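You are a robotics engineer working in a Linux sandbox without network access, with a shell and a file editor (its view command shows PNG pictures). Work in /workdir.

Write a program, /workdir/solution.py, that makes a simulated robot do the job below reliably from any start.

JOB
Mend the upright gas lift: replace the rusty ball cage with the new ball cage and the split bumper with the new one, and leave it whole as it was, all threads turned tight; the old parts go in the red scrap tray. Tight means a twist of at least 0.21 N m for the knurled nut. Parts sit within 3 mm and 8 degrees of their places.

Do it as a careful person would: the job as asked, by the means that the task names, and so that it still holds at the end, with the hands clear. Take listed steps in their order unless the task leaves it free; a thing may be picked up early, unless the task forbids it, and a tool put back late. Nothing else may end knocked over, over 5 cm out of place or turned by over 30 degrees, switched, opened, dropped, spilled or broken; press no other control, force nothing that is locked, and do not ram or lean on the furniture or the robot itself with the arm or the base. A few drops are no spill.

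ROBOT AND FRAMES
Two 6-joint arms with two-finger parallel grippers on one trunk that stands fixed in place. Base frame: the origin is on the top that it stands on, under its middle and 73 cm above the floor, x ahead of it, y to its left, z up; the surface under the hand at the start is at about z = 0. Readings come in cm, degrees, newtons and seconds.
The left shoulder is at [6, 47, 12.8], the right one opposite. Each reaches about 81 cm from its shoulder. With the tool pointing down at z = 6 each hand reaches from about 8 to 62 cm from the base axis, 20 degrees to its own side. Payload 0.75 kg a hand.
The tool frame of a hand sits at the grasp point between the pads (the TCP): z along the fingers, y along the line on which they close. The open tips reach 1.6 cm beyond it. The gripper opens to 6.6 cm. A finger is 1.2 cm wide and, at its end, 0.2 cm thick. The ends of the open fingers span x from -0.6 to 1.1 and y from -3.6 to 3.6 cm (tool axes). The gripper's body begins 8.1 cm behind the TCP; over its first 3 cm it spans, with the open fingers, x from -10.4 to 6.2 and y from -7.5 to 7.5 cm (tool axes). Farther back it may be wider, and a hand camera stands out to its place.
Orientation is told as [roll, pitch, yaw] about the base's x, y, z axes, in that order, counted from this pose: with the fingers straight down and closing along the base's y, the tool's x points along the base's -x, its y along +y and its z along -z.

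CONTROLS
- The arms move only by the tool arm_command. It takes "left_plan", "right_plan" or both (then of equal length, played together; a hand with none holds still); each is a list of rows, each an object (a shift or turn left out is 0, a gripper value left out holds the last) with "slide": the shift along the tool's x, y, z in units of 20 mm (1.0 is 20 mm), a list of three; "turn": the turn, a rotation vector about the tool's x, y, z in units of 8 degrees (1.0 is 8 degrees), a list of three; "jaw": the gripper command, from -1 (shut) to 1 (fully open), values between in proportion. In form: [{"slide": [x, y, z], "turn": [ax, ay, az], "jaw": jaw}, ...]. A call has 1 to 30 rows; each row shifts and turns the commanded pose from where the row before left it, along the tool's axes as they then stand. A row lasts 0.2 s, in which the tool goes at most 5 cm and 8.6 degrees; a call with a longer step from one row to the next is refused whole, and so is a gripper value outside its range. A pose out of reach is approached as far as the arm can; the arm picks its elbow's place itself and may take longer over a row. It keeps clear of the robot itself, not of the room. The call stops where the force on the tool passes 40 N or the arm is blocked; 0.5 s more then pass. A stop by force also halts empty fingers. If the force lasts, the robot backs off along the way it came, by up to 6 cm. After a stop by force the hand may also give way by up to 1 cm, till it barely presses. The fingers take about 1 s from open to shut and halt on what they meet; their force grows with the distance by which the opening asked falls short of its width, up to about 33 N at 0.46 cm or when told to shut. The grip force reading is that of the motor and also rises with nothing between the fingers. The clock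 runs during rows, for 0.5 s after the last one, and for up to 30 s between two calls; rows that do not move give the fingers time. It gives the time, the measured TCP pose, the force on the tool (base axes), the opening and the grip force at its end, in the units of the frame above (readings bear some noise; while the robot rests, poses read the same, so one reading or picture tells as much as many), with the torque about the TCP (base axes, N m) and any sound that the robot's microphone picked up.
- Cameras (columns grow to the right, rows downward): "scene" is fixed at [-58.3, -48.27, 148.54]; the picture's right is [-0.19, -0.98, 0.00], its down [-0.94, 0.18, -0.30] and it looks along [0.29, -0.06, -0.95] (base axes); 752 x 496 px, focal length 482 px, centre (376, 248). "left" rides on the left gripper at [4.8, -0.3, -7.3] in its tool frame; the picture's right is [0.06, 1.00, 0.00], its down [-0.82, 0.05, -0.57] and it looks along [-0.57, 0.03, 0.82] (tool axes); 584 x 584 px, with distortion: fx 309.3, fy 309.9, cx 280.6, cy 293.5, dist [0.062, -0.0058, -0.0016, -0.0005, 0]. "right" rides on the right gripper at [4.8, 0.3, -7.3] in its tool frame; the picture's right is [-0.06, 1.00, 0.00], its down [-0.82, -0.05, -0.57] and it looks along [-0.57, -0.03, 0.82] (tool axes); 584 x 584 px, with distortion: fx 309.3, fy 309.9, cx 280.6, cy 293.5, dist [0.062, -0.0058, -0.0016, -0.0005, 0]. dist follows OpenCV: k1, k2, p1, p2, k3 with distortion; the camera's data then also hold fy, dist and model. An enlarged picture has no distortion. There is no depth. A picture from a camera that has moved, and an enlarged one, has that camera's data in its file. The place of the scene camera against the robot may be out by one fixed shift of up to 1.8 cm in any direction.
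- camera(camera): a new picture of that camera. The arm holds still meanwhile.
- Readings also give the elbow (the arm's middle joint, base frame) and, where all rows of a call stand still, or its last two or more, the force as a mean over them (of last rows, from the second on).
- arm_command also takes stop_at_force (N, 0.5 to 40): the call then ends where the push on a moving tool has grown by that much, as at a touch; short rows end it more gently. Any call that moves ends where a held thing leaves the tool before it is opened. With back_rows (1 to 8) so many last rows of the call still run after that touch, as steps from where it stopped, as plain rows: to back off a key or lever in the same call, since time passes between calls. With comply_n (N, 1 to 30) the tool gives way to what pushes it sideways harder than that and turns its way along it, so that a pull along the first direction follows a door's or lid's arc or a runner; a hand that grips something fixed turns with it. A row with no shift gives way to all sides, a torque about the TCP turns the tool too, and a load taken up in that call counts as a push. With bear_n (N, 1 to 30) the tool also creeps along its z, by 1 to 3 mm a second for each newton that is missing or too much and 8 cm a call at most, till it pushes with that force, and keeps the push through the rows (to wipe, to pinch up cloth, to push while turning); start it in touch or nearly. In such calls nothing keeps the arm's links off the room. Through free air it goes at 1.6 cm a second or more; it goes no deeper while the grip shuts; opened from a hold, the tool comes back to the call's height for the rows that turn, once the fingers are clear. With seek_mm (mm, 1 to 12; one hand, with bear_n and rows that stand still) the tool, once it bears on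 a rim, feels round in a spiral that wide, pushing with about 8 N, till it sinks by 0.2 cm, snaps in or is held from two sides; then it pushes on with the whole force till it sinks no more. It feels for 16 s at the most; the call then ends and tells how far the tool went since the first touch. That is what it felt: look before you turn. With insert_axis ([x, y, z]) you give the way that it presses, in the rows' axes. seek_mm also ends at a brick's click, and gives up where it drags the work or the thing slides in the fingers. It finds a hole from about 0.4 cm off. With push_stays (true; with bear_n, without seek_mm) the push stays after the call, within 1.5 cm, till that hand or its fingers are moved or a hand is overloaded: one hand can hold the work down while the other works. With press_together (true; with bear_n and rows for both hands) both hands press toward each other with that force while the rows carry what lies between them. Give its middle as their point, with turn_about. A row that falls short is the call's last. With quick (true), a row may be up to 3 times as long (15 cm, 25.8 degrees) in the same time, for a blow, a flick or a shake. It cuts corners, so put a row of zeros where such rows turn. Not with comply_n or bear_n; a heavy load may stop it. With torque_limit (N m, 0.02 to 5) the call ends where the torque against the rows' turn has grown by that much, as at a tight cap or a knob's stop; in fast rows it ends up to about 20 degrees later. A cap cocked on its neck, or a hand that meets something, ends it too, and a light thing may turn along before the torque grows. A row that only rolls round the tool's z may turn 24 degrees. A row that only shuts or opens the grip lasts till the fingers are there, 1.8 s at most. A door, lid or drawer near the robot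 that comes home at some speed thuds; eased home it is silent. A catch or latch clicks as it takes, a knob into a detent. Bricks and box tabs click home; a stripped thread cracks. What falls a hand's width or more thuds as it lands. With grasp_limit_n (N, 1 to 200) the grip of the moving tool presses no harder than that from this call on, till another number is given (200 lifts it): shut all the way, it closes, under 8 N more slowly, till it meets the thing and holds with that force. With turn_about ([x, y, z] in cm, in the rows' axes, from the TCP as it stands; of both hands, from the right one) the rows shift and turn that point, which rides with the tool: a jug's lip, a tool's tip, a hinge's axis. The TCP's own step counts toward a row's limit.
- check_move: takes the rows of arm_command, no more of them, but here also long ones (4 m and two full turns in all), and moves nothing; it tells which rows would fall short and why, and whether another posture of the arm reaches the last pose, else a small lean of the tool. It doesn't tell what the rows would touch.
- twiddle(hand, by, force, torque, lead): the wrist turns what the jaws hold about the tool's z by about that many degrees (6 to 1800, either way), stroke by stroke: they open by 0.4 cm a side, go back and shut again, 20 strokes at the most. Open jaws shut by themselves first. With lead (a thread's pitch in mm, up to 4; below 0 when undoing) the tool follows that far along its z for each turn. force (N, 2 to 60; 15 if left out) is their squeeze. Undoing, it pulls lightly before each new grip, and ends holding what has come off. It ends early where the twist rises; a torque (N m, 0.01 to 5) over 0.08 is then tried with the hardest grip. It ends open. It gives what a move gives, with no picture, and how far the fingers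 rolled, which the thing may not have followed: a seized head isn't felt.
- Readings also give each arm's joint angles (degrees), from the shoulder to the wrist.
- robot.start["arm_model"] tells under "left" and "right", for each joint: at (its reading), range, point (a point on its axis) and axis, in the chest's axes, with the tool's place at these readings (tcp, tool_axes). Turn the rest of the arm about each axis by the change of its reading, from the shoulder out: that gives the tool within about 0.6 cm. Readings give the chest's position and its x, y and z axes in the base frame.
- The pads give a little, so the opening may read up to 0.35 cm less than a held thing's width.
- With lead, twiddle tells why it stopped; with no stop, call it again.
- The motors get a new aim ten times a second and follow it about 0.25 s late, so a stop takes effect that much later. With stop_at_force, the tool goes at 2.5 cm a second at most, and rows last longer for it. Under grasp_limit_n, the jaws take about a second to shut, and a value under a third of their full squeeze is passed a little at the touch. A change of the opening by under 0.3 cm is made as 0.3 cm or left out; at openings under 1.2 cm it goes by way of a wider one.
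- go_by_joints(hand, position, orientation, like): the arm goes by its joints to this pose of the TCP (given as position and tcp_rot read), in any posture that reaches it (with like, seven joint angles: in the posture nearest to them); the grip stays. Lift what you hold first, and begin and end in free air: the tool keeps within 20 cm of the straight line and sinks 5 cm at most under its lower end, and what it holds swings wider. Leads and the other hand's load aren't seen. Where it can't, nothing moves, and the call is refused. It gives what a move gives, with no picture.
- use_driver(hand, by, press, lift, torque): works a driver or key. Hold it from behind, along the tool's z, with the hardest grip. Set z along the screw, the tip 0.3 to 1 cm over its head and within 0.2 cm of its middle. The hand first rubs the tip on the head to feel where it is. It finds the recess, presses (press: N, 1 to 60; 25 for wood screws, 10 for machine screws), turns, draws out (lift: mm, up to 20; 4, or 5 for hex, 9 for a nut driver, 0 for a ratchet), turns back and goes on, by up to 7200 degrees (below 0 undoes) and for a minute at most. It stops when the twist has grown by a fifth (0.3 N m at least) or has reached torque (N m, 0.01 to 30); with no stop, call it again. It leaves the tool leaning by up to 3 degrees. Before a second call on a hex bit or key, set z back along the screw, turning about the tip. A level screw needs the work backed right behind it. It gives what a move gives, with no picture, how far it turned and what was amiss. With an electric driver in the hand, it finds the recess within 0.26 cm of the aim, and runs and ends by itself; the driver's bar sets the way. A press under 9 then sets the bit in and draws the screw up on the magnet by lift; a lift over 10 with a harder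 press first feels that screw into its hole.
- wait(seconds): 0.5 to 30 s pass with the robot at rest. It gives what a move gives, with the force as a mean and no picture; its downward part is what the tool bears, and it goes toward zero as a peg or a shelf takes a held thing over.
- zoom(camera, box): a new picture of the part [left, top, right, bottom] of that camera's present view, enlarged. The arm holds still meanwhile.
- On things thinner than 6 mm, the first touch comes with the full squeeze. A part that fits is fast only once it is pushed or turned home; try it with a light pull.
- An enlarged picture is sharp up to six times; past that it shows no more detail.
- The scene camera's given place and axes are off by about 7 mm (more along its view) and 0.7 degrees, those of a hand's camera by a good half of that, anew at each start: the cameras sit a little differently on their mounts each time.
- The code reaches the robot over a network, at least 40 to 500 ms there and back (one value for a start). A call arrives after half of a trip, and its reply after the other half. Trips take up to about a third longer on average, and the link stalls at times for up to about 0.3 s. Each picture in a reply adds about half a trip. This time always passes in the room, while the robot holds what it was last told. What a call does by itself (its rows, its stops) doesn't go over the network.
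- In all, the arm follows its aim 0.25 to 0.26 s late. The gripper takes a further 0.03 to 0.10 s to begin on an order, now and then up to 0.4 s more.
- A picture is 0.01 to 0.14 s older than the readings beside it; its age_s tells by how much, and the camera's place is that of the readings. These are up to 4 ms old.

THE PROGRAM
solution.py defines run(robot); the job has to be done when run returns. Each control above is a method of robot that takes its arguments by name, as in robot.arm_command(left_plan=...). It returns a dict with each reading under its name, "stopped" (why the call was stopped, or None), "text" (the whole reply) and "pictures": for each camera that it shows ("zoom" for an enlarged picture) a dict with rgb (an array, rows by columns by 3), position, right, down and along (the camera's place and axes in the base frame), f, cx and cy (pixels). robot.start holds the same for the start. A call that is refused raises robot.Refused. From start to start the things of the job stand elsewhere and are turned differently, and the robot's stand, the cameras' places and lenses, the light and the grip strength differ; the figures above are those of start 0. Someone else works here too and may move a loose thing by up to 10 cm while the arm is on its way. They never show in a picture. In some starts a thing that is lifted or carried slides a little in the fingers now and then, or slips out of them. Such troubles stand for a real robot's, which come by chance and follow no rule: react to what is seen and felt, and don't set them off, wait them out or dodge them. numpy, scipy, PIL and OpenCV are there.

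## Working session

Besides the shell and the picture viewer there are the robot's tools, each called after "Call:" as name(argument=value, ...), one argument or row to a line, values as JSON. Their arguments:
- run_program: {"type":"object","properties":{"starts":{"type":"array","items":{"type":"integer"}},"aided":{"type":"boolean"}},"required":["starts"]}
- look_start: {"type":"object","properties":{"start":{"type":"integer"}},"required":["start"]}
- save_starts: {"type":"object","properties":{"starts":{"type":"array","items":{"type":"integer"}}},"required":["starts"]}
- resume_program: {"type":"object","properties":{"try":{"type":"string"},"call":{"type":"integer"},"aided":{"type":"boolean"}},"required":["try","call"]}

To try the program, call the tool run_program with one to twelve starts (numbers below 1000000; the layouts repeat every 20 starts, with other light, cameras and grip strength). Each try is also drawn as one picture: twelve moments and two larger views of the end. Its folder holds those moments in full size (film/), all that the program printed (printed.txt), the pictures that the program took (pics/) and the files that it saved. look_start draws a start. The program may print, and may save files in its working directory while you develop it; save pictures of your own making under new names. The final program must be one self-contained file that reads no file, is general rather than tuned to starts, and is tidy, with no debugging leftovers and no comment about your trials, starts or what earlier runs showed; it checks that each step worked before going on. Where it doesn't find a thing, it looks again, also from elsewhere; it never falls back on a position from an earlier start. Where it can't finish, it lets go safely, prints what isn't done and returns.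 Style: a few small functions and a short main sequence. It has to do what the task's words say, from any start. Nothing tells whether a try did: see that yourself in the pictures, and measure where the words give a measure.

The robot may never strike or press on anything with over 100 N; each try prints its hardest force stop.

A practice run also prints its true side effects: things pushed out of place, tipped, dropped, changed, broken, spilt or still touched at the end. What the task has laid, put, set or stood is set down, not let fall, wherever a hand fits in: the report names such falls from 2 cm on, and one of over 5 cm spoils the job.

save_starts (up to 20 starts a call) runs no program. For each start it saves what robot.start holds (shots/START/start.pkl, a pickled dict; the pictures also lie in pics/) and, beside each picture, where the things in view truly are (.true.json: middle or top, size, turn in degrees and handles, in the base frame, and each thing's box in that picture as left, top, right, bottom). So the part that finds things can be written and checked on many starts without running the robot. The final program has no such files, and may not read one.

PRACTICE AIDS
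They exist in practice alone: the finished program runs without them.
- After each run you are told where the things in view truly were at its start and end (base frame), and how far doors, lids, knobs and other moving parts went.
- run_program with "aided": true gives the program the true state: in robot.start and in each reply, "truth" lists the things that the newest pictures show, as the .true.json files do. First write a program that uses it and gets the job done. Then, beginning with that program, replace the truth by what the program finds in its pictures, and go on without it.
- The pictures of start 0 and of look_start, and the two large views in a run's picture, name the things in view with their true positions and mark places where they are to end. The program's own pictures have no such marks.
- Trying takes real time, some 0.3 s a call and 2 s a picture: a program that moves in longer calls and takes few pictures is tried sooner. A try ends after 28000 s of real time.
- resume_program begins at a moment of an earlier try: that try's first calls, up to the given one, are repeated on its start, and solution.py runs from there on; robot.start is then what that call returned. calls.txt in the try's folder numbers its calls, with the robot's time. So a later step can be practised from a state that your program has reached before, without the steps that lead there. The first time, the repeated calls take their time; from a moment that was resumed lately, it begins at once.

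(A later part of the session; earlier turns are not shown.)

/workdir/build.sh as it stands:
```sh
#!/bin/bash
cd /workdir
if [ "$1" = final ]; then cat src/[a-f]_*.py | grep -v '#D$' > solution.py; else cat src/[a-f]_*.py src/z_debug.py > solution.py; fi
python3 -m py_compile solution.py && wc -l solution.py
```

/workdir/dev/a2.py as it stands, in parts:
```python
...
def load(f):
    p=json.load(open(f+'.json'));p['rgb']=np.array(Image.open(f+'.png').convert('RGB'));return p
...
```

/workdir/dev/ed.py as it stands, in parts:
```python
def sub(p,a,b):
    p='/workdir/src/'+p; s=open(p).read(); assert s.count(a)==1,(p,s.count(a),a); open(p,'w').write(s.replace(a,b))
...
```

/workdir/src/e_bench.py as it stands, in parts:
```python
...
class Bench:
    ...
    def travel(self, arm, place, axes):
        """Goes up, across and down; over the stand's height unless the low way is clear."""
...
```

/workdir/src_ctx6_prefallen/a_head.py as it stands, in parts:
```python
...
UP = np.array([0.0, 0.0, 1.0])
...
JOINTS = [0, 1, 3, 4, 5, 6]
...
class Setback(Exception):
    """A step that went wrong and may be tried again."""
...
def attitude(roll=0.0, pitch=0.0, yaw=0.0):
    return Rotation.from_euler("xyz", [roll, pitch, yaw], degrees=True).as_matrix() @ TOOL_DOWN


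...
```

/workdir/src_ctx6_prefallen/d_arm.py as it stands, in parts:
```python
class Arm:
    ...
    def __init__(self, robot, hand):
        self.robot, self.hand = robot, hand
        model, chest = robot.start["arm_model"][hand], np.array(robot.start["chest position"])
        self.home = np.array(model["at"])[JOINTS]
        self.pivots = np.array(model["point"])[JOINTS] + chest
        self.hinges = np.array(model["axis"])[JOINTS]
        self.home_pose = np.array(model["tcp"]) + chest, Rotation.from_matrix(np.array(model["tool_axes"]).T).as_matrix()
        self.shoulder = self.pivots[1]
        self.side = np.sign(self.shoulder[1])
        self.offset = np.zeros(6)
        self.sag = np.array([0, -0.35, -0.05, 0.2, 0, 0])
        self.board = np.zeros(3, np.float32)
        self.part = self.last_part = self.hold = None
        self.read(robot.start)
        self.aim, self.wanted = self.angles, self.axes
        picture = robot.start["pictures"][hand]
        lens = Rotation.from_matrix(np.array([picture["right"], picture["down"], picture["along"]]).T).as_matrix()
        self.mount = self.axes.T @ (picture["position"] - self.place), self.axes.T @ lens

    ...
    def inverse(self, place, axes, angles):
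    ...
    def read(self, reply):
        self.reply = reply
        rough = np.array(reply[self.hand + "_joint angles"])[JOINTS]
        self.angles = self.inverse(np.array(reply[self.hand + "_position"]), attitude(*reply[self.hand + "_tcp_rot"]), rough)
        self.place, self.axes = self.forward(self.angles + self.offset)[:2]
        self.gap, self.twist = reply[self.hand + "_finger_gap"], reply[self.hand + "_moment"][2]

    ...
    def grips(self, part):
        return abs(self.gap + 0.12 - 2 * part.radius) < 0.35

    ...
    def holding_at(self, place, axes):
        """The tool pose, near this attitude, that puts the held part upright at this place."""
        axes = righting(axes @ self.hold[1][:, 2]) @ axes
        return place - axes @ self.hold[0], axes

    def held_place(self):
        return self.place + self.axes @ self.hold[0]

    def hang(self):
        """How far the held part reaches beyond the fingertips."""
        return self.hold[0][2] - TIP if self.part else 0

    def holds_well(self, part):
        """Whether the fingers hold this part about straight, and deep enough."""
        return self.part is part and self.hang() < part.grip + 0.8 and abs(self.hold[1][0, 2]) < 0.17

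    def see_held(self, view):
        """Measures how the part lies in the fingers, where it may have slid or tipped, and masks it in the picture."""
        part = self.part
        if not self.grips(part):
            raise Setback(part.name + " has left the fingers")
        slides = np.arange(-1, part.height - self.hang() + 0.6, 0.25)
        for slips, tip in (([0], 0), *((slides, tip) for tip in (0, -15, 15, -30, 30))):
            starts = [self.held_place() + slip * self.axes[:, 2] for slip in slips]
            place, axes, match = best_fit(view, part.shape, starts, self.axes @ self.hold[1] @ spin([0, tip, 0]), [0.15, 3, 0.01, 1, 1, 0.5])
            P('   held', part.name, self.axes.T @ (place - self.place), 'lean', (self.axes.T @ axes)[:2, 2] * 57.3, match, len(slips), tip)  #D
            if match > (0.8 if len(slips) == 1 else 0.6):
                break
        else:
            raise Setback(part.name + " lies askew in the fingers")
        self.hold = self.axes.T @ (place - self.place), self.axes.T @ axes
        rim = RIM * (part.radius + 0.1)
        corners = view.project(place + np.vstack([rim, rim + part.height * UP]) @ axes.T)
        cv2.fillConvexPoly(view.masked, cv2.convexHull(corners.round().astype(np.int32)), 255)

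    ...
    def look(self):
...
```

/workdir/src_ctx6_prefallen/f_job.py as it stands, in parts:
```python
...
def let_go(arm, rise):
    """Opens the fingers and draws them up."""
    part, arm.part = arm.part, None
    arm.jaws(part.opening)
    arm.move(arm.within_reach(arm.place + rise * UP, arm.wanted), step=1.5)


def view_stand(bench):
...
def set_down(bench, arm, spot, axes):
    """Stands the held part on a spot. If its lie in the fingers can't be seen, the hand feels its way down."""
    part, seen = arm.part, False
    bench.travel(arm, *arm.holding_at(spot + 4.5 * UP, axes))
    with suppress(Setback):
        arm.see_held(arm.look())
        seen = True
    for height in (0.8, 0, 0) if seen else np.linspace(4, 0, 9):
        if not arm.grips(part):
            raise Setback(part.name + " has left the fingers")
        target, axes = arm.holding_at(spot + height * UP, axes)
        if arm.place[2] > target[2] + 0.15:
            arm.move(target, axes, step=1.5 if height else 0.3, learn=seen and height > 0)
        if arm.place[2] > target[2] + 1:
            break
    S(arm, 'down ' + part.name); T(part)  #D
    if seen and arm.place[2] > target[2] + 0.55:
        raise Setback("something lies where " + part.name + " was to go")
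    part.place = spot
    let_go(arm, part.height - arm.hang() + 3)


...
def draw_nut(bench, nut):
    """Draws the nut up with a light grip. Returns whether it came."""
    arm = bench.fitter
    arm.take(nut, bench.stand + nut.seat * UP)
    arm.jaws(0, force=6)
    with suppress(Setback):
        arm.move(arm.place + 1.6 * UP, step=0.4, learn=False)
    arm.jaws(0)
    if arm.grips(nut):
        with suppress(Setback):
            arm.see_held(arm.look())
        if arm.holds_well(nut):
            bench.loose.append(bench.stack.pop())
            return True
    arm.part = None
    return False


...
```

Call:
save_starts(
  starts=[5000,5001,5002,5003,5004,5005,5006,5007,5008,5009,5010,5011,5012,5013,5014,5015,5016,5017,5018,5019],
)

```text
shots/5000: start.pkl, pics/000_scene.true.json, pics/000_right.true.json, pics/000_left.true.json
shots/5001: start.pkl, pics/000_scene.true.json, pics/000_right.true.json, pics/000_left.true.json
shots/5002: start.pkl, pics/000_scene.true.json, pics/000_right.true.json, pics/000_left.true.json
shots/5003: start.pkl, pics/000_scene.true.json, pics/000_right.true.json, pics/000_left.true.json
shots/5004: start.pkl, pics/000_scene.true.json, pics/000_right.true.json, pics/000_left.true.json
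shots/5005: start.pkl, pics/000_scene.true.json, pics/000_right.true.json, pics/000_left.true.json
shots/5006: start.pkl, pics/000_scene.true.json, pics/000_right.true.json, pics/000_left.true.json
shots/5007: start.pkl, pics/000_scene.true.json, pics/000_right.true.json, pics/000_left.true.json
shots/5008: start.pkl, pics/000_scene.true.json, pics/000_right.true.json, pics/000_left.true.json
shots/5009: start.pkl, pics/000_scene.true.json, pics/000_right.true.json, pics/000_left.true.json
shots/5010: start.pkl, pics/000_scene.true.json, pics/000_right.true.json, pics/000_left.true.json
shots/5011: start.pkl, pics/000_scene.true.json, pics/000_right.true.json, pics/000_left.true.json
shots/5012: start.pkl, pics/000_scene.true.json, pics/000_right.true.json, pics/000_left.true.json
shots/5013: start.pkl, pics/000_scene.true.json, pics/000_right.true.json, pics/000_left.true.json
shots/5014: start.pkl, pics/000_scene.true.json, pics/000_right.true.json, pics/000_left.true.json
shots/5015: start.pkl, pics/000_scene.true.json, pics/000_right.true.json, pics/000_left.true.json
shots/5016: start.pkl, pics/000_scene.true.json, pics/000_right.true.json, pics/000_left.true.json
shots/5017: start.pkl, pics/000_scene.true.json, pics/000_right.true.json, pics/000_left.true.json
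shots/5018: start.pkl, pics/000_scene.true.json, pics/000_right.true.json, pics/000_left.true.json
shots/5019: start.pkl, pics/000_scene.true.json, pics/000_right.true.json, pics/000_left.true.json
```

Call:
save_starts(
  starts=[5020,5021,5022,5023,5024,5025,5026,5027,5028,5029,5030,5031,5032,5033,5034,5035,5036,5037,5038,5039],
)

```text
shots/5020: start.pkl, pics/000_scene.true.json, pics/000_right.true.json, pics/000_left.true.json
shots/5021: start.pkl, pics/000_scene.true.json, pics/000_right.true.json, pics/000_left.true.json
shots/5022: start.pkl, pics/000_scene.true.json, pics/000_right.true.json, pics/000_left.true.json
shots/5023: start.pkl, pics/000_scene.true.json, pics/000_right.true.json, pics/000_left.true.json
shots/5024: start.pkl, pics/000_scene.true.json, pics/000_right.true.json, pics/000_left.true.json
shots/5025: start.pkl, pics/000_scene.true.json, pics/000_right.true.json, pics/000_left.true.json
shots/5026: start.pkl, pics/000_scene.true.json, pics/000_right.true.json, pics/000_left.true.json
shots/5027: start.pkl, pics/000_scene.true.json, pics/000_right.true.json, pics/000_left.true.json
shots/5028: start.pkl, pics/000_scene.true.json, pics/000_right.true.json, pics/000_left.true.json
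shots/5029: start.pkl, pics/000_scene.true.json, pics/000_right.true.json, pics/000_left.true.json
shots/5030: start.pkl, pics/000_scene.true.json, pics/000_right.true.json, pics/000_left.true.json
shots/5031: start.pkl, pics/000_scene.true.json, pics/000_right.true.json, pics/000_left.true.json
shots/5032: start.pkl, pics/000_scene.true.json, pics/000_right.true.json, pics/000_left.true.json
shots/5033: start.pkl, pics/000_scene.true.json, pics/000_right.true.json, pics/000_left.true.json
shots/5034: start.pkl, pics/000_scene.true.json, pics/000_right.true.json, pics/000_left.true.json
shots/5035: start.pkl, pics/000_scene.true.json, pics/000_right.true.json, pics/000_left.true.json
shots/5036: start.pkl, pics/000_scene.true.json, pics/000_right.true.json, pics/000_left.true.json
shots/5037: start.pkl, pics/000_scene.true.json, pics/000_right.true.json, pics/000_left.true.json
shots/5038: start.pkl, pics/000_scene.true.json, pics/000_right.true.json, pics/000_left.true.json
shots/5039: start.pkl, pics/000_scene.true.json, pics/000_right.true.json, pics/000_left.true.json
```

Call:
save_starts(
  starts=[5040,5041,5042,5043,5044,5045,5046,5047,5048,5049,5050,5051,5052,5053,5054,5055,5056,5057,5058,5059],
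)

```text
shots/5040: start.pkl, pics/000_scene.true.json, pics/000_right.true.json, pics/000_left.true.json
shots/5041: start.pkl, pics/000_scene.true.json, pics/000_right.true.json, pics/000_left.true.json
shots/5042: start.pkl, pics/000_scene.true.json, pics/000_right.true.json, pics/000_left.true.json
shots/5043: start.pkl, pics/000_scene.true.json, pics/000_right.true.json, pics/000_left.true.json
shots/5044: start.pkl, pics/000_scene.true.json, pics/000_right.true.json, pics/000_left.true.json
shots/5045: start.pkl, pics/000_scene.true.json, pics/000_right.true.json, pics/000_left.true.json
shots/5046: start.pkl, pics/000_scene.true.json, pics/000_right.true.json, pics/000_left.true.json
shots/5047: start.pkl, pics/000_scene.true.json, pics/000_right.true.json, pics/000_left.true.json
shots/5048: start.pkl, pics/000_scene.true.json, pics/000_right.true.json, pics/000_left.true.json
shots/5049: start.pkl, pics/000_scene.true.json, pics/000_right.true.json, pics/000_left.true.json
shots/5050: start.pkl, pics/000_scene.true.json, pics/000_right.true.json, pics/000_left.true.json
shots/5051: start.pkl, pics/000_scene.true.json, pics/000_right.true.json, pics/000_left.true.json
shots/5052: start.pkl, pics/000_scene.true.json, pics/000_right.true.json, pics/000_left.true.json
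shots/5053: start.pkl, pics/000_scene.true.json, pics/000_right.true.json, pics/000_left.true.json
shots/5054: start.pkl, pics/000_scene.true.json, pics/000_right.true.json, pics/000_left.true.json
shots/5055: start.pkl, pics/000_scene.true.json, pics/000_right.true.json, pics/000_left.true.json
shots/5056: start.pkl, pics/000_scene.true.json, pics/000_right.true.json, pics/000_left.true.json
shots/5057: start.pkl, pics/000_scene.true.json, pics/000_right.true.json, pics/000_left.true.json
shots/5058: start.pkl, pics/000_scene.true.json, pics/000_right.true.json, pics/000_left.true.json
shots/5059: start.pkl, pics/000_scene.true.json, pics/000_right.true.json, pics/000_left.true.json
```

Call:
save_starts(
  starts=[5060,5061,5062,5063,5064,5065,5066,5067,5068,5069,5070,5071,5072,5073,5074,5075,5076,5077,5078,5079],
)

```text
shots/5060: start.pkl, pics/000_scene.true.json, pics/000_right.true.json, pics/000_left.true.json
shots/5061: start.pkl, pics/000_scene.true.json, pics/000_right.true.json, pics/000_left.true.json
shots/5062: start.pkl, pics/000_scene.true.json, pics/000_right.true.json, pics/000_left.true.json
shots/5063: start.pkl, pics/000_scene.true.json, pics/000_right.true.json, pics/000_left.true.json
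shots/5064: start.pkl, pics/000_scene.true.json, pics/000_right.true.json, pics/000_left.true.json
shots/5065: start.pkl, pics/000_scene.true.json, pics/000_right.true.json, pics/000_left.true.json
shots/5066: start.pkl, pics/000_scene.true.json, pics/000_right.true.json, pics/000_left.true.json
shots/5067: start.pkl, pics/000_scene.true.json, pics/000_right.true.json, pics/000_left.true.json
shots/5068: start.pkl, pics/000_scene.true.json, pics/000_right.true.json, pics/000_left.true.json
shots/5069: start.pkl, pics/000_scene.true.json, pics/000_right.true.json, pics/000_left.true.json
shots/5070: start.pkl, pics/000_scene.true.json, pics/000_right.true.json, pics/000_left.true.json
shots/5071: start.pkl, pics/000_scene.true.json, pics/000_right.true.json, pics/000_left.true.json
shots/5072: start.pkl, pics/000_scene.true.json, pics/000_right.true.json, pics/000_left.true.json
shots/5073: start.pkl, pics/000_scene.true.json, pics/000_right.true.json, pics/000_left.true.json
shots/5074: start.pkl, pics/000_scene.true.json, pics/000_right.true.json, pics/000_left.true.json
shots/5075: start.pkl, pics/000_scene.true.json, pics/000_right.true.json, pics/000_left.true.json
shots/5076: start.pkl, pics/000_scene.true.json, pics/000_right.true.json, pics/000_left.true.json
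shots/5077: start.pkl, pics/000_scene.true.json, pics/000_right.true.json, pics/000_left.true.json
shots/5078: start.pkl, pics/000_scene.true.json, pics/000_right.true.json, pics/000_left.true.json
shots/5079: start.pkl, pics/000_scene.true.json, pics/000_right.true.json, pics/000_left.true.json
```

```bash
cd /workdir && cat > dev/startposes.py <<'E'
import pickle,glob,json,numpy as np
rows=[]
for f in sorted(glob.glob('shots/*/start.pkl'),key=lambda f:int(f.split('/')[1])):
    n=int(f.split('/')[1]); s=pickle.load(open(f,'rb'))
    t=json.load(open(f'shots/{n}/pics/000_scene.true.json'))
    things=t if isinstance(t,list) else t.get('things',t)
    st=[x for x in things if 'piston stand' in x.get('name','')]
    print(n,n%20,s['left_position'],s['left_joint angles'][3],s['left_joint angles'][5],s['left_tcp_rot'],s['right_position'],s['right_joint angles'][3],s['right_joint angles'][5],s['right_tcp_rot'],st[0].get('middle') if st else None)
E
python3 dev/startposes.py
```

```text
0 0 [31.03, 17.06, 26.89] 72.6 101.1 [0.9, 0.8, -0.2] [26.27, -11.77, 29.5] 60.5 108.1 [-1.1, 0.6, 0.4] None
1 1 [33.75, 24.73, 26.88] 81.5 99.2 [0.9, 0.9, -0.2] [28.41, -4.01, 26.72] 32.3 115.4 [-1.2, 0.8, 0.5] None
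2 2 [29.87, 19.07, 26.86] 78.7 99.7 [1.0, 0.8, -0.3] [27.62, -7.93, 26.72] 53.8 106.8 [-1.2, 0.7, 0.4] None
3 3 [29.54, 19.49, 26.86] 80.0 99.4 [0.9, 0.8, -0.3] [28.43, -3.92, 26.71] 31.7 115.7 [-1.2, 0.7, 0.5] None
4 4 [29.99, 18.85, 29.73] 70.9 105.7 [0.9, 0.8, -0.2] [27.94, -6.72, 26.78] 48.3 108.8 [-1.1, 0.7, 0.5] None
5 5 [29.8, 19.11, 26.93] 78.8 99.6 [0.9, 0.7, -0.2] [28.04, -6.39, 26.7] 46.7 109.5 [-1.3, 0.7, 0.4] None
6 6 [27.47, 22.41, 30.57] 79.4 105.6 [1.0, 0.8, -0.3] [28.07, -5.98, 26.69] 44.9 110.2 [-1.2, 0.7, 0.6] None
7 7 [30.08, 18.67, 26.91] 77.6 99.8 [0.8, 0.8, -0.3] [28.24, -5.16, 26.75] 40.3 112.0 [-1.1, 0.7, 0.5] None
8 8 [33.67, 24.84, 26.91] 81.8 99.1 [0.8, 0.9, -0.2] [28.37, -4.46, 26.73] 35.8 113.9 [-1.1, 0.7, 0.6] None
9 9 [32.18, 26.85, 26.86] 87.2 98.4 [0.9, 1.0, -0.1] [28.28, -5.34, 26.73] 41.1 111.7 [-1.2, 0.6, 0.4] None
10 10 [26.27, 12.29, 31.01] 57.4 111.1 [1.0, 0.6, -0.3] [32.92, -12.58, 26.76] 57.6 105.4 [-1.0, 0.8, 0.3] None
11 11 [31.71, 15.62, 26.8] 68.1 102.2 [1.0, 0.8, -0.3] [32.87, -12.6, 26.82] 57.7 105.4 [-0.9, 0.8, 0.5] None
12 12 [30.54, 17.74, 26.84] 74.9 100.5 [0.9, 0.9, -0.4] [28.13, -6.04, 26.68] 44.8 110.2 [-1.3, 0.7, 0.4] None
13 13 [27.11, 10.21, 30.56] 50.3 112.9 [1.1, 0.7, -0.2] [33.67, -10.18, 26.73] 47.5 109.1 [-1.0, 0.9, 0.5] None
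14 14 [29.47, 19.73, 26.88] 80.6 99.3 [0.9, 0.8, -0.3] [28.2, -5.34, 26.69] 41.3 111.6 [-1.3, 0.7, 0.5] None
15 15 [32.15, 14.75, 26.82] 65.2 103.0 [1.0, 0.8, -0.3] [33.33, -11.24, 26.75] 52.2 107.4 [-1.0, 0.8, 0.4] None
16 16 [30.39, 18.2, 29.1] 70.6 104.8 [0.9, 0.7, -0.3] [28.39, -4.43, 26.73] 35.5 114.0 [-1.2, 0.7, 0.5] None
17 17 [33.86, 24.66, 26.88] 81.2 99.2 [0.8, 0.9, -0.2] [28.27, -4.86, 26.73] 38.4 112.8 [-1.1, 0.7, 0.6] None
18 18 [27.56, 22.4, 31.87] 75.9 108.2 [1.0, 0.7, -0.1] [27.59, -8.08, 26.73] 54.5 106.5 [-1.2, 0.7, 0.5] None
19 19 [29.38, 19.71, 26.88] 80.6 99.3 [0.9, 0.8, -0.3] [28.59, -2.79, 26.71] 16.8 122.6 [-1.2, 0.7, 0.5] None
414 14 [30.27, 18.45, 26.85] 76.8 100.0 [0.9, 0.8, -0.3] [28.58, -2.6, 26.65] 12.8 124.4 [-1.1, 0.6, 0.5] None
5000 0 [31.98, 15.18, 26.8] 66.5 102.7 [1.0, 0.8, -0.3] [26.7, -10.75, 30.29] 53.9 111.3 [-1.0, 0.7, 0.5] None
5001 1 [32.53, 26.36, 26.93] 86.0 98.5 [0.8, 0.8, -0.2] [28.48, -3.13, 26.75] 23.6 119.4 [-1.1, 0.7, 0.6] None
5002 2 [32.33, 26.65, 26.9] 86.7 98.4 [0.9, 0.8, -0.2] [27.81, -7.21, 26.74] 50.6 107.9 [-1.1, 0.7, 0.4] None
5003 3 [34.69, 28.17, 26.84] 84.5 98.7 [0.7, 1.0, -0.2] [28.38, -4.25, 26.69] 34.5 114.4 [-1.2, 0.7, 0.5] None
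5004 4 [29.81, 19.06, 26.87] 78.8 99.6 [0.8, 0.9, -0.3] [28.2, -5.46, 26.77] 42.1 111.2 [-1.1, 0.6, 0.5] None
5005 5 [29.37, 19.79, 26.91] 80.8 99.2 [0.9, 0.7, -0.2] [28.65, -2.73, 27.08] 15.7 122.7 [-0.4, 0.3, 0.5] None
5006 6 [29.31, 19.93, 30.4] 72.4 106.5 [1.0, 0.8, -0.2] [28.56, -2.69, 26.67] 16.0 122.9 [-1.2, 0.7, 0.6] None
5007 7 [32.72, 26.12, 26.95] 85.3 98.6 [0.7, 0.9, -0.2] [28.56, -2.91, 26.73] 19.8 121.2 [-1.1, 0.7, 0.6] None
5008 8 [29.0, 20.39, 30.05] 75.0 105.3 [0.9, 0.7, -0.3] [28.1, -5.82, 26.76] 44.0 110.5 [-1.1, 0.7, 0.5] None
5009 9 [29.01, 20.37, 26.86] 82.4 99.0 [1.0, 0.8, -0.2] [28.38, -4.59, 26.74] 36.3 113.6 [-1.2, 0.6, 0.4] None
5010 10 [31.84, 15.58, 28.94] 62.1 106.9 [1.0, 0.8, -0.3] [27.72, -7.6, 26.75] 52.5 107.2 [-1.1, 0.7, 0.5] None
5011 11 [30.45, 18.03, 26.84] 75.7 100.3 [1.0, 0.8, -0.3] [33.36, -11.11, 26.78] 51.7 107.5 [-1.0, 0.8, 0.5] None
5012 12 [30.05, 18.67, 29.43] 71.3 105.2 [0.9, 0.8, -0.4] [33.76, -9.91, 26.72] 46.2 109.6 [-1.1, 0.8, 0.4] None
5013 13 [30.65, 17.73, 26.8] 74.8 100.5 [1.0, 0.9, -0.2] [32.08, -14.53, 26.85] 64.8 103.1 [-0.9, 0.7, 0.5] None
5014 14 [29.7, 19.33, 26.88] 79.4 99.5 [0.9, 0.8, -0.3] [27.66, -7.81, 26.72] 53.3 107.0 [-1.2, 0.7, 0.4] None
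5015 15 [32.88, 13.02, 26.83] 58.9 105.0 [1.0, 0.8, -0.4] [33.35, -11.22, 26.76] 52.2 107.4 [-1.1, 0.8, 0.5] None
5016 16 [30.38, 18.24, 26.88] 76.2 100.1 [0.8, 0.8, -0.3] [28.46, -3.81, 26.73] 30.8 116.1 [-1.2, 0.7, 0.5] None
5017 17 [33.88, 24.58, 26.89] 81.0 99.2 [0.8, 0.9, -0.1] [28.25, -5.18, 26.78] 40.3 112.0 [-1.1, 0.6, 0.6] None
5018 18 [29.13, 20.23, 26.84] 82.0 99.1 [1.0, 0.8, -0.3] [27.97, -6.62, 26.71] 48.0 108.9 [-1.2, 0.7, 0.5] None
5019 19 [33.43, 25.08, 26.89] 82.7 98.9 [0.7, 0.9, -0.2] [27.65, -7.72, 26.73] 53.1 107.0 [-1.1, 0.7, 0.5] None
5020 0 [32.5, 14.03, 26.84] 62.6 103.8 [1.0, 0.8, -0.3] [33.46, -10.91, 26.77] 50.8 107.9 [-1.0, 0.9, 0.5] None
5021 1 [29.45, 19.68, 26.9] 80.4 99.3 [0.9, 0.7, -0.2] [28.53, -2.7, 26.68] 16.7 122.5 [-1.1, 0.7, 0.7] None
5022 2 [29.55, 19.63, 31.11] 69.5 108.1 [1.0, 0.7, -0.2] [29.99, -46.91, 32.36] 91.2 109.0 [-0.1, 1.0, 0.5] None
5023 3 [29.39, 19.79, 31.23] 69.7 108.4 [1.0, 0.8, -0.2] [28.48, -3.55, 26.71] 28.2 117.3 [-1.2, 0.7, 0.5] None
5024 4 [33.89, 24.56, 26.87] 81.0 99.2 [0.8, 0.9, -0.2] [28.6, -3.03, 26.79] 21.8 120.1 [-1.1, 0.6, 0.5] None
5025 5 [30.24, 18.34, 26.89] 76.6 100.1 [0.9, 0.8, -0.2] [28.59, -3.42, 27.17] 26.5 117.6 [-0.4, 0.2, 0.5] None
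5026 6 [29.17, 20.06, 26.88] 81.6 99.1 [0.9, 0.8, -0.3] [29.99, -47.07, 32.33] 91.2 109.0 [0.0, 1.1, -0.5] None
5027 7 [30.18, 18.5, 26.88] 77.2 99.9 [0.9, 0.6, -0.2] [28.03, -6.19, 26.81] 45.8 109.8 [-1.1, 0.7, 0.5] None
5028 8 [27.92, 21.87, 29.2] 81.4 102.8 [0.9, 0.6, -0.2] [28.58, -3.11, 26.74] 22.6 119.8 [-1.1, 0.7, 0.5] None
5029 9 [32.98, 25.83, 26.88] 84.5 98.7 [0.8, 1.0, -0.1] [28.52, -3.87, 26.71] 31.0 115.9 [-1.2, 0.6, 0.4] None
5030 10 [30.46, 18.14, 26.89] 75.8 100.3 [0.9, 0.8, -0.2] [27.42, -8.64, 28.84] 50.1 110.7 [-1.1, 0.5, 0.4] None
5031 11 [32.95, 12.73, 26.74] 58.1 105.2 [1.0, 0.8, -0.3] [33.7, -10.12, 26.76] 47.2 109.2 [-1.0, 0.8, 0.4] None
5032 12 [28.4, 21.11, 29.15] 79.4 103.1 [0.9, 0.8, -0.3] [28.14, -6.1, 26.71] 45.3 110.0 [-1.2, 0.7, 0.4] None
5033 13 [30.15, 18.65, 26.83] 77.5 99.9 [0.9, 0.8, -0.1] [33.25, -11.58, 26.76] 53.6 106.9 [-1.0, 0.9, 0.4] None
5034 14 [30.34, 18.35, 30.06] 68.4 106.8 [0.9, 0.8, -0.3] [28.37, -4.3, 26.67] 34.7 114.4 [-1.2, 0.7, 0.6] None
5035 15 [30.17, 18.52, 26.87] 77.2 99.8 [0.9, 0.6, -0.2] [32.46, -13.6, 26.8] 61.5 104.2 [-1.0, 0.8, 0.4] None
5036 16 [30.1, 18.73, 29.35] 71.5 104.9 [0.9, 0.7, -0.3] [28.4, -4.32, 26.72] 34.9 114.3 [-1.2, 0.7, 0.5] None
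5037 17 [30.76, 17.52, 26.85] 74.1 100.6 [0.9, 0.9, -0.3] [28.37, -4.52, 26.75] 36.1 113.7 [-1.1, 0.6, 0.6] None
5038 18 [35.44, 27.67, 26.89] 82.3 99.0 [0.8, 1.0, -0.2] [28.45, -3.72, 26.71] 29.7 116.6 [-1.2, 0.7, 0.6] None
5039 19 [30.42, 18.04, 26.89] 75.8 100.2 [0.9, 0.8, -0.3] [27.94, -6.63, 26.74] 48.0 108.9 [-1.1, 0.7, 0.5] None
5040 0 [32.74, 13.43, 26.78] 60.5 104.5 [1.0, 0.8, -0.3] [32.81, -12.67, 26.82] 58.0 105.4 [-1.0, 0.8, 0.5] None
5041 1 [33.24, 25.42, 26.9] 83.4 98.8 [0.8, 0.9, -0.2] [28.31, -4.58, 26.73] 36.5 113.6 [-1.1, 0.7, 0.5] None
5042 2 [36.64, 27.88, 26.9] 80.2 99.4 [0.7, 1.0, -0.2] [28.39, -4.11, 26.7] 33.1 115.1 [-1.2, 0.7, 0.5] None
5043 3 [33.48, 25.08, 26.84] 82.5 99.0 [0.8, 1.0, -0.2] [28.07, -5.92, 26.7] 44.5 110.3 [-1.2, 0.7, 0.5] None
5044 4 [32.51, 26.34, 26.87] 85.9 98.5 [0.8, 1.0, -0.2] [28.03, -6.35, 26.78] 46.7 109.4 [-1.0, 0.6, 0.5] None
5045 5 [27.67, 22.19, 32.07] 74.8 108.7 [0.9, 0.7, -0.2] [28.5, -3.96, 26.94] 31.7 115.5 [-0.8, 0.5, 0.5] None
5046 6 [28.37, 21.21, 32.39] 71.0 109.9 [0.9, 0.8, -0.3] [30.01, -47.06, 32.35] 91.2 109.0 [0.0, 1.1, -0.5] None
5047 7 [34.46, 29.94, 26.93] 86.9 98.4 [0.6, 1.0, -0.1] [28.58, -2.71, 26.77] 14.0 124.0 [-1.1, 0.6, 0.6] None
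5048 8 [30.5, 17.93, 26.85] 75.4 100.3 [0.9, 0.7, -0.2] [27.96, -6.61, 26.73] 47.8 109.0 [-1.1, 0.7, 0.5] None
5049 9 [29.75, 19.29, 29.01] 74.0 104.0 [1.0, 0.9, -0.1] [27.9, -6.93, 26.76] 49.4 108.3 [-1.1, 0.6, 0.5] None
5050 10 [30.76, 17.66, 30.68] 64.2 108.7 [0.9, 0.7, -0.2] [33.1, -11.98, 26.75] 55.4 106.2 [-1.0, 0.8, 0.4] None
5051 11 [25.87, 12.97, 30.67] 61.1 109.6 [1.1, 0.6, -0.3] [33.52, -10.73, 26.75] 50.0 108.2 [-1.0, 0.8, 0.5] None
5052 12 [33.11, 25.52, 26.91] 83.8 98.8 [0.7, 1.0, -0.3] [28.22, -5.53, 26.71] 42.4 111.1 [-1.2, 0.7, 0.4] None
5053 13 [33.14, 12.36, 26.74] 56.5 105.8 [1.1, 0.8, -0.3] [32.68, -13.11, 26.81] 59.7 104.7 [-0.9, 0.8, 0.4] None
5054 14 [33.96, 24.48, 26.89] 80.7 99.2 [0.7, 0.9, -0.2] [27.66, -7.87, 26.74] 53.5 106.9 [-1.1, 0.7, 0.5] None
5055 15 [31.67, 15.78, 26.86] 68.6 102.1 [1.0, 0.7, -0.3] [33.45, -10.91, 26.78] 50.7 107.9 [-1.0, 0.8, 0.5] None
5056 16 [28.08, 21.67, 31.91] 73.9 108.5 [0.8, 0.7, -0.2] [27.88, -6.91, 26.77] 49.3 108.4 [-1.1, 0.7, 0.5] None
5057 17 [28.0, 21.76, 29.47] 80.4 103.4 [0.7, 0.7, -0.1] [28.08, -5.95, 26.76] 44.8 110.1 [-1.1, 0.6, 0.6] None
5058 18 [30.32, 18.42, 29.84] 69.1 106.4 [1.0, 0.8, -0.2] [33.83, -9.94, 26.73] 46.1 109.6 [-1.0, 0.8, 0.4] None
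5059 19 [30.55, 17.81, 30.11] 66.7 107.3 [0.9, 0.8, -0.3] [28.36, -4.2, 26.75] 33.8 114.8 [-1.2, 0.7, 0.5] None
5060 0 [32.58, 13.84, 26.84] 61.9 104.0 [1.0, 0.8, -0.3] [31.72, -15.34, 26.8] 67.3 102.5 [-0.9, 1.0, 0.3] None
5061 1 [29.98, 18.9, 26.88] 78.2 99.7 [0.9, 0.7, -0.2] [27.77, -7.08, 26.74] 50.3 108.0 [-1.1, 0.7, 0.5] None
5062 2 [30.19, 18.54, 26.89] 77.1 100.0 [0.9, 0.8, -0.2] [30.02, -46.92, 32.38] 91.1 109.0 [-0.1, 1.0, 0.5] None
5063 3 [35.25, 27.36, 26.86] 82.3 99.0 [0.8, 1.0, -0.2] [28.25, -4.91, 26.69] 38.8 112.6 [-1.2, 0.7, 0.5] None
5064 4 [30.11, 18.63, 26.87] 77.5 99.9 [0.9, 0.8, -0.2] [28.45, -4.37, 26.75] 35.0 114.2 [-1.1, 0.6, 0.6] None
5065 5 [30.01, 18.81, 26.88] 77.9 99.8 [0.9, 0.8, -0.2] [28.31, -5.14, 26.68] 40.0 112.2 [-1.3, 0.7, 0.4] None
5066 6 [30.46, 18.06, 26.8] 75.9 100.2 [1.0, 0.8, -0.3] [28.14, -5.52, 26.7] 42.5 111.1 [-1.2, 0.7, 0.6] None
5067 7 [33.64, 24.88, 26.92] 81.9 99.1 [0.7, 0.9, -0.2] [27.96, -6.3, 26.75] 46.4 109.5 [-1.1, 0.7, 0.4] None
5068 8 [33.47, 25.12, 26.92] 82.6 98.9 [0.8, 0.9, -0.2] [28.59, -3.08, 26.71] 22.2 120.0 [-1.2, 0.7, 0.5] None
5069 9 [29.94, 18.95, 26.82] 78.4 99.8 [1.0, 0.9, -0.1] [28.55, -3.46, 26.7] 27.0 117.8 [-1.2, 0.6, 0.5] None
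5070 10 [30.53, 17.99, 26.91] 75.5 100.3 [0.9, 0.7, -0.2] [32.05, -14.69, 26.83] 65.1 103.1 [-1.0, 0.8, 0.4] None
5071 11 [32.95, 12.77, 26.78] 58.1 105.3 [1.1, 0.8, -0.3] [26.75, -10.61, 29.76] 55.3 110.1 [-1.0, 0.7, 0.4] None
5072 12 [29.55, 19.44, 26.89] 79.9 99.4 [0.9, 0.8, -0.4] [28.63, -2.7, 26.65] 13.3 124.4 [-1.3, 0.7, 0.3] None
5073 13 [32.6, 13.74, 26.76] 61.7 104.1 [1.1, 0.8, -0.2] [32.32, -14.02, 26.8] 62.9 103.7 [-1.0, 0.8, 0.4] None
5074 14 [37.02, 29.77, 26.88] 81.8 99.0 [0.6, 1.0, -0.1] [28.46, -3.79, 26.69] 30.5 116.2 [-1.2, 0.7, 0.6] None
5075 15 [27.09, 10.19, 30.26] 51.5 112.1 [1.1, 0.6, -0.4] [27.84, -7.16, 26.77] 50.5 107.9 [-1.1, 0.7, 0.5] None
5076 16 [27.18, 22.83, 33.74] 72.0 111.9 [0.8, 0.7, -0.2] [28.58, -3.07, 26.72] 22.5 119.9 [-1.2, 0.7, 0.5] None
5077 17 [30.23, 18.48, 26.9] 77.0 99.9 [0.9, 0.6, -0.2] [27.89, -6.98, 29.01] 40.8 114.5 [-1.1, 0.6, 0.5] None
5078 18 [31.62, 27.53, 26.89] 89.1 98.1 [0.8, 0.9, -0.1] [28.21, -5.31, 26.72] 41.1 111.7 [-1.2, 0.7, 0.5] None
5079 19 [32.7, 26.08, 26.97] 85.3 98.5 [0.6, 0.8, -0.2] [27.79, -7.2, 26.77] 50.7 107.9 [-1.1, 0.7, 0.5] None
```

```bash
cd /workdir && cat > /tmp/e.py <<'E'
exec(open('/workdir/dev/ed.py').read())
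sub('d_arm.py','''        rough = np.array(reply[self.hand + "_joint angles"])[JOINTS]
        self.angles = self.inverse(np.array(reply[self.hand + "_position"]), attitude(*reply[self.hand + "_tcp_rot"]), rough)
''','''        self.angles = np.array(reply[self.hand + "_joint angles"])[JOINTS]
        if self.angles[2] > 20:  # the tool's pose reads finer than the joints, but tells little of a straight elbow
            self.angles = self.inverse(np.array(reply[self.hand + "_position"]), attitude(*reply[self.hand + "_tcp_rot"]), self.angles)
''')
sub('d_arm.py','''        self.part = self.last_part = self.hold = None
''','''        self.part = self.last_part = self.hold = None
        self.hold_seen = False
''')
sub('d_arm.py','''        """Whether the fingers hold this part about straight, and deep enough."""
        return self.part is part and self.hang()''','''        """Whether the fingers were seen to hold this part about straight, and deep enough."""
        return self.part is part and self.hold_seen and self.hang()''')
sub('d_arm.py','''        part = self.part
        if not self.grips(part):
            raise Setback(part.name + " has left the fingers")
        slides''','''        part, self.hold_seen = self.part, False
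        if not self.grips(part):
            raise Setback(part.name + " has left the fingers")
        slides''')
sub('d_arm.py','''        self.hold = self.axes.T @ (place - self.place), self.axes.T @ axes
        rim''','''        self.hold, self.hold_seen = (self.axes.T @ (place - self.place), self.axes.T @ axes), True
        rim''')
sub('f_job.py','''    part, seen = arm.part, False
    bench.travel(arm, *arm.holding_at(spot + 4.5 * UP, axes))
    with suppress(Setback):
        arm.see_held(arm.look())
        seen = True
    for height in (0.8, 0, 0) if seen else np.linspace(4, 0, 9):''','''    part = arm.part
    bench.travel(arm, *arm.holding_at(spot + 4.5 * UP, axes))
    with suppress(Setback):
        arm.see_held(arm.look())
    for height in (0.8, 0, 0) if arm.hold_seen else np.linspace(4, 0, 9):''')
sub('f_job.py','learn=seen and height > 0','learn=arm.hold_seen and height > 0')
sub('f_job.py','    if seen and arm.place[2] > target[2] + 0.55:','    if arm.hold_seen and arm.place[2] > target[2] + 0.55:')
sub('f_job.py','''        if arm.holds_well(nut):
''','''        if arm.held_place()[2] - bench.stand[2] > nut.seat + 0.6:
''')
E
python3 /tmp/e.py; cat src/z_debug.py; grep -h -B1 -A1 "held the knurled" runs/031_start30[0-5]/out.txt | head -40
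```

```text
# ---------------------------------------------------------------- development harness
import pickle, time, traceback, os
from PIL import Image
np.set_printoptions(precision=2, suppress=True, linewidth=220)
OUT = open('out.txt', 'w')
def P(*a):
    print(' '.join(' '.join(str(x).split()) if isinstance(x, np.ndarray) else ('%.2f' % x if isinstance(x, float) else str(x)) for x in a), file=OUT, flush=True)
class Rec:
    def __init__(s, robot):
        s.r = robot; s.start = robot.start; s.Refused = robot.Refused; s.log = [('start', {}, robot.start)]; s.n = 0; s.truth = {}
        s.note(robot.start)
    def note(s, o):
        s.now = [t for t in o.get('truth', []) if 'centre' in t]
        for t in o.get('truth', []):
            if 'centre' in t: s.truth[t['name']] = t
    def __getattr__(s, n):
        def f(**k):
            o = getattr(s.r, n)(**k); s.n += 1; s.note(o)
            s.log.append((n, k, {a: b for a, b in o.items() if a != 'pictures'}))
            if o.get('stopped'): P('  #%d' % s.n, n, 'STOPPED', o['stopped'])
            extra = [a for a in o if not a.startswith(('left', 'right', 'chest')) and a not in ('stopped', 'text', 'time', 'truth', 'pictures', 'taken', 'stops so far') and not a.startswith('stopped in')]
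            if extra and n != 'zoom': P('  #%d' % s.n, n, {a: o[a] for a in extra})
            return o
        return f
B = []
TN = {'the split bumper': 'split bumper', 'the new bumper': 'new bumper', 'the rusty ball cage': 'rusty ball cage', 'the new ball cage': 'new ball cage', 'the outer tube': 'outer tube', 'the knurled nut': 'knurled nut', 'the lower washer': 'bearing washer', 'the upper washer': 'bearing washer'}
def T(part):
    if REC.now: P('      truth', [(t['centre'], t['yaw'], t['tilt']) for t in REC.now if t['name'] == TN[part.name]], 'stand', [(t['centre'], t['yaw'], t['tilt']) for t in REC.now if t['name'] == 'piston stand'])
def S(arm, tag=''):
    r = arm.reply
    P(tag, '#%d' % REC.n, 't%.0f' % r['time'], arm.hand[0], arm.place, turn_between(TOOL_DOWN, arm.axes).round(1), 'gap', arm.gap, 'F', r[arm.hand + '_contact_force'], 'Mz', r[arm.hand + '_moment'][2])
os.makedirs('dbg', exist_ok=True)
def NUTX(bench, nut):
    arm = bench.fitter; view = arm.look()
    place, _, match = locate(view, nut.shape, bench.stand + nut.seat * UP, 0.4)
    P('      nut in tool', arm.axes.T @ (place - arm.place), match)
_fit = fit; NFIT = [0]; DRAW = [True]
def fit(view, model, place, axes, spread, *a, **k):
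    out = _fit(view, model, place, axes, spread, *a, **k)
    if DRAW[0] and out[2] > .4:
        if not hasattr(view, 'im'): view.im = view.rgb.copy(); view.im[view.masked > 0, 2] = 90; view.name = 'dbg/%03d.jpg' % REC.n
        pts, tg = model(out[1].T @ (view.eye - out[0]))
        px, nr = view.normals(out[0] + pts @ out[1].T, tg @ out[1].T)
        t, g, seen = view.edges(px, nr, 2)
        for u, ok, s in zip(px, (np.linalg.norm(t - px, axis=1) < 1) & (g > .012), seen):
            if 0 <= u[0] < view.im.shape[1] - 1 and 0 <= u[1] < view.im.shape[0] - 1:
                view.im[int(u[1] + .5), int(u[0] + .5)] = (0, 0, 255) if not s else (0, 255, 0) if ok else (255, 0, 0)
        Image.fromarray(view.im).save(view.name, quality=92, subsampling=0)
    return out
import re
def hook(owner, name, when, action, before=False):
    inner = owner[name] if isinstance(owner, dict) else getattr(owner, name); done = []
    def f(*a, **k):
        if before and not done and when(*a, **k): done.append(1); P('FAULT', name); action(*a)
        out = inner(*a, **k)
        if not before and not done and when(*a, **k): done.append(1); P('FAULT', name); action(*a)
        return out
    owner.__setitem__(name, f) if isinstance(owner, dict) else setattr(owner, name, f)
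def drop(arm):
    arm.jaws(arm.gap + 0.9); arm.command([{}] * 2, arm.aim); arm.jaws(0)
def fail(*a): raise Setback('injected')
def held(arm, name): return arm.part is not None and name in arm.part.name
def carry_drop(bench, arm, spot, axes):
    arm.move(arm.place + 0.7 * (spot - arm.place) * [1, 1, 0]); drop(arm)
def faults():
    m = re.search(r'start(\d+)', os.getcwd()); n = int(m.group(1)) if m else 0
    P('cwd', os.getcwd())
    if not 200 <= n < 300: return
    G = globals(); k = (n - 200) % 12
    low = lambda name: hook(Arm, 'lift', lambda arm, h, **k: held(arm, name) and h < 10, lambda arm, *a: drop(arm))
    if k == 0: hook(G, 'turn_nut', lambda b, nut, angle, **k: angle == STROKE and nut.seat > 17.42, fail)
    if k == 1:
        hook(G, 'draw_nut', lambda b, nut: b.fitter.part is nut, lambda b, *a: drop(b.fitter))
        hook(G, 'turn_nut', lambda b, nut, angle, **k: -50 < angle < -30, fail)
    if k == 2: hook(G, 'look_beside', lambda b: held(b.fitter, 'upper'), lambda b: drop(b.fitter))
    if k == 3: hook(G, 'set_down', lambda b, arm, *a: held(arm, 'split'), carry_drop, True)
    if k == 4: low('new bumper')
    if k == 5: low('new ball')
    if k == 6: low('nut')
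    if k == 7: hook(G, 'line_up', lambda b, *a: held(b.fitter, 'lower'), lambda b, *a: drop(b.fitter))
    if k == 8: hook(G, 'set_down', lambda b, arm, *a: held(arm, 'rusty') and arm is b.helper, lambda b, arm, *a: drop(arm), True)
    if k == 9: hook(G, 'set_down', lambda b, arm, *a: held(arm, 'nut'), carry_drop, True)
    if k == 10: hook(G, 'set_down', lambda b, arm, *a: held(arm, 'lower'), carry_drop, True)
    if k == 11: low('tube')
faults()
_run = run
def run(robot):
    global REC
    REC = Rec(robot)
    try: _run(REC)
    except Exception: P(traceback.format_exc()); raise
    finally: pickle.dump(REC.log, open('log.pkl', 'wb'))
   nut [-0. 0.05 0.69] 0.93
   held the knurled nut [0.06 0.01 1.69] lean [-0.85 -0.17] 0.93 1 0
   held the knurled nut [0.05 0.02 1.71] lean [-0.68 -0.17] 0.92 1 0
down the knurled nut #144 t207 l [34.09 27.47 2.85] [-0.4 -0.8 0.3] gap 2.83 F [0.4, -1.3, 3.2] Mz -0.06
--
      off [-0.01 -0.05 -0.01]
   held the knurled nut [0.16 0.01 1.69] lean [0.24 0.15] 0.95 1 0
   held the knurled nut [0.16 0. 1.68] lean [-0.07 0.14] 0.96 1 0
   stand [31.76 14.38 1.09] 0.79
   held the knurled nut [0.18 0.01 1.66] lean [-0.52 0.15] 0.95 1 0
   stand [31.79 14.35 1.04] 0.91
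   held the knurled nut [0.18 0. 1.66] lean [-0.46 0.15] 0.96 1 0
   stand [31.77 14.35 1.05] 0.87
--
     lower 17.50 [0. 0.] [0.04 0.01 0.11] [-0.5, -0.6, 4.2]
   held the knurled nut [0.18 0. 1.66] lean [-0.06 0.15] 0.96 1 0
      truth [([30.5, 14.0, 19.5], -32.0, 1)] stand [([30.5, 14.1, 10.3], -90.0, 0)]
--
   nut [ 0.02 -0. 0.72] 0.94
   held the knurled nut [0.13 0.01 1.82] lean [-0.97 -0.29] 0.95 1 0
   held the knurled nut [0.09 0.01 1.86] lean [-0.08 -0.28] 0.91 1 0
down the knurled nut #127 t193 l [31.58 26.94 2.92] [-0.3 0. -0. ] gap 2.88 F [-0.2, -0.6, 2.7] Mz 0.13
--
      off [ 0. -0.01 0.06]
   held the knurled nut [0.13 0. 1.72] lean [0.58 0.22] 0.96 1 0
   held the knurled nut [0.14 0. 1.72] lean [-0.01 0.22] 0.93 1 0
   stand [29.43 14.02 1.06] 0.78
   held the knurled nut [0.15 0.01 1.7 ] lean [-0.07 0.22] 0.97 1 0
   stand [29.45 14. 1.03] 0.91
   held the knurled nut [0.17 0. 1.69] lean [-0.34 0.22] 1.00 1 0
   stand [29.42 14. 1.04] 0.91
--
     lower 17.50 [0. 0.] [0.01 0.01 0.08] [0.8, -2.6, 7.0]
   held the knurled nut [0.17 0.01 1.72] lean [0.02 0.21] 0.92 1 0
      truth [([30.5, 14.1, 19.4], -37.0, 0)] stand [([30.5, 14.1, 10.3], -89.0, 0)]
--
   nut [0.03 0.06 0.69] 0.93
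   held the knurled nut [0.09 0.01 1.87] lean [-1.42 -0.22] 0.95 1 0
   held the knurled nut [0.06 0. 1.91] lean [-1.05 -0.22] 0.91 1 0
down the knurled nut #137 t200 l [32.02 26.92 3. ] [-0.4 -0.8 0.5] gap 2.70 F [0.5, 0.0, 5.1] Mz -0.05
```

```bash
cd /workdir && ./build.sh && python3 dev/lint.py | tail -3
```

```text
1320 solution.py
unused const NFIT
undefined set()
defs 138 max width 295
```

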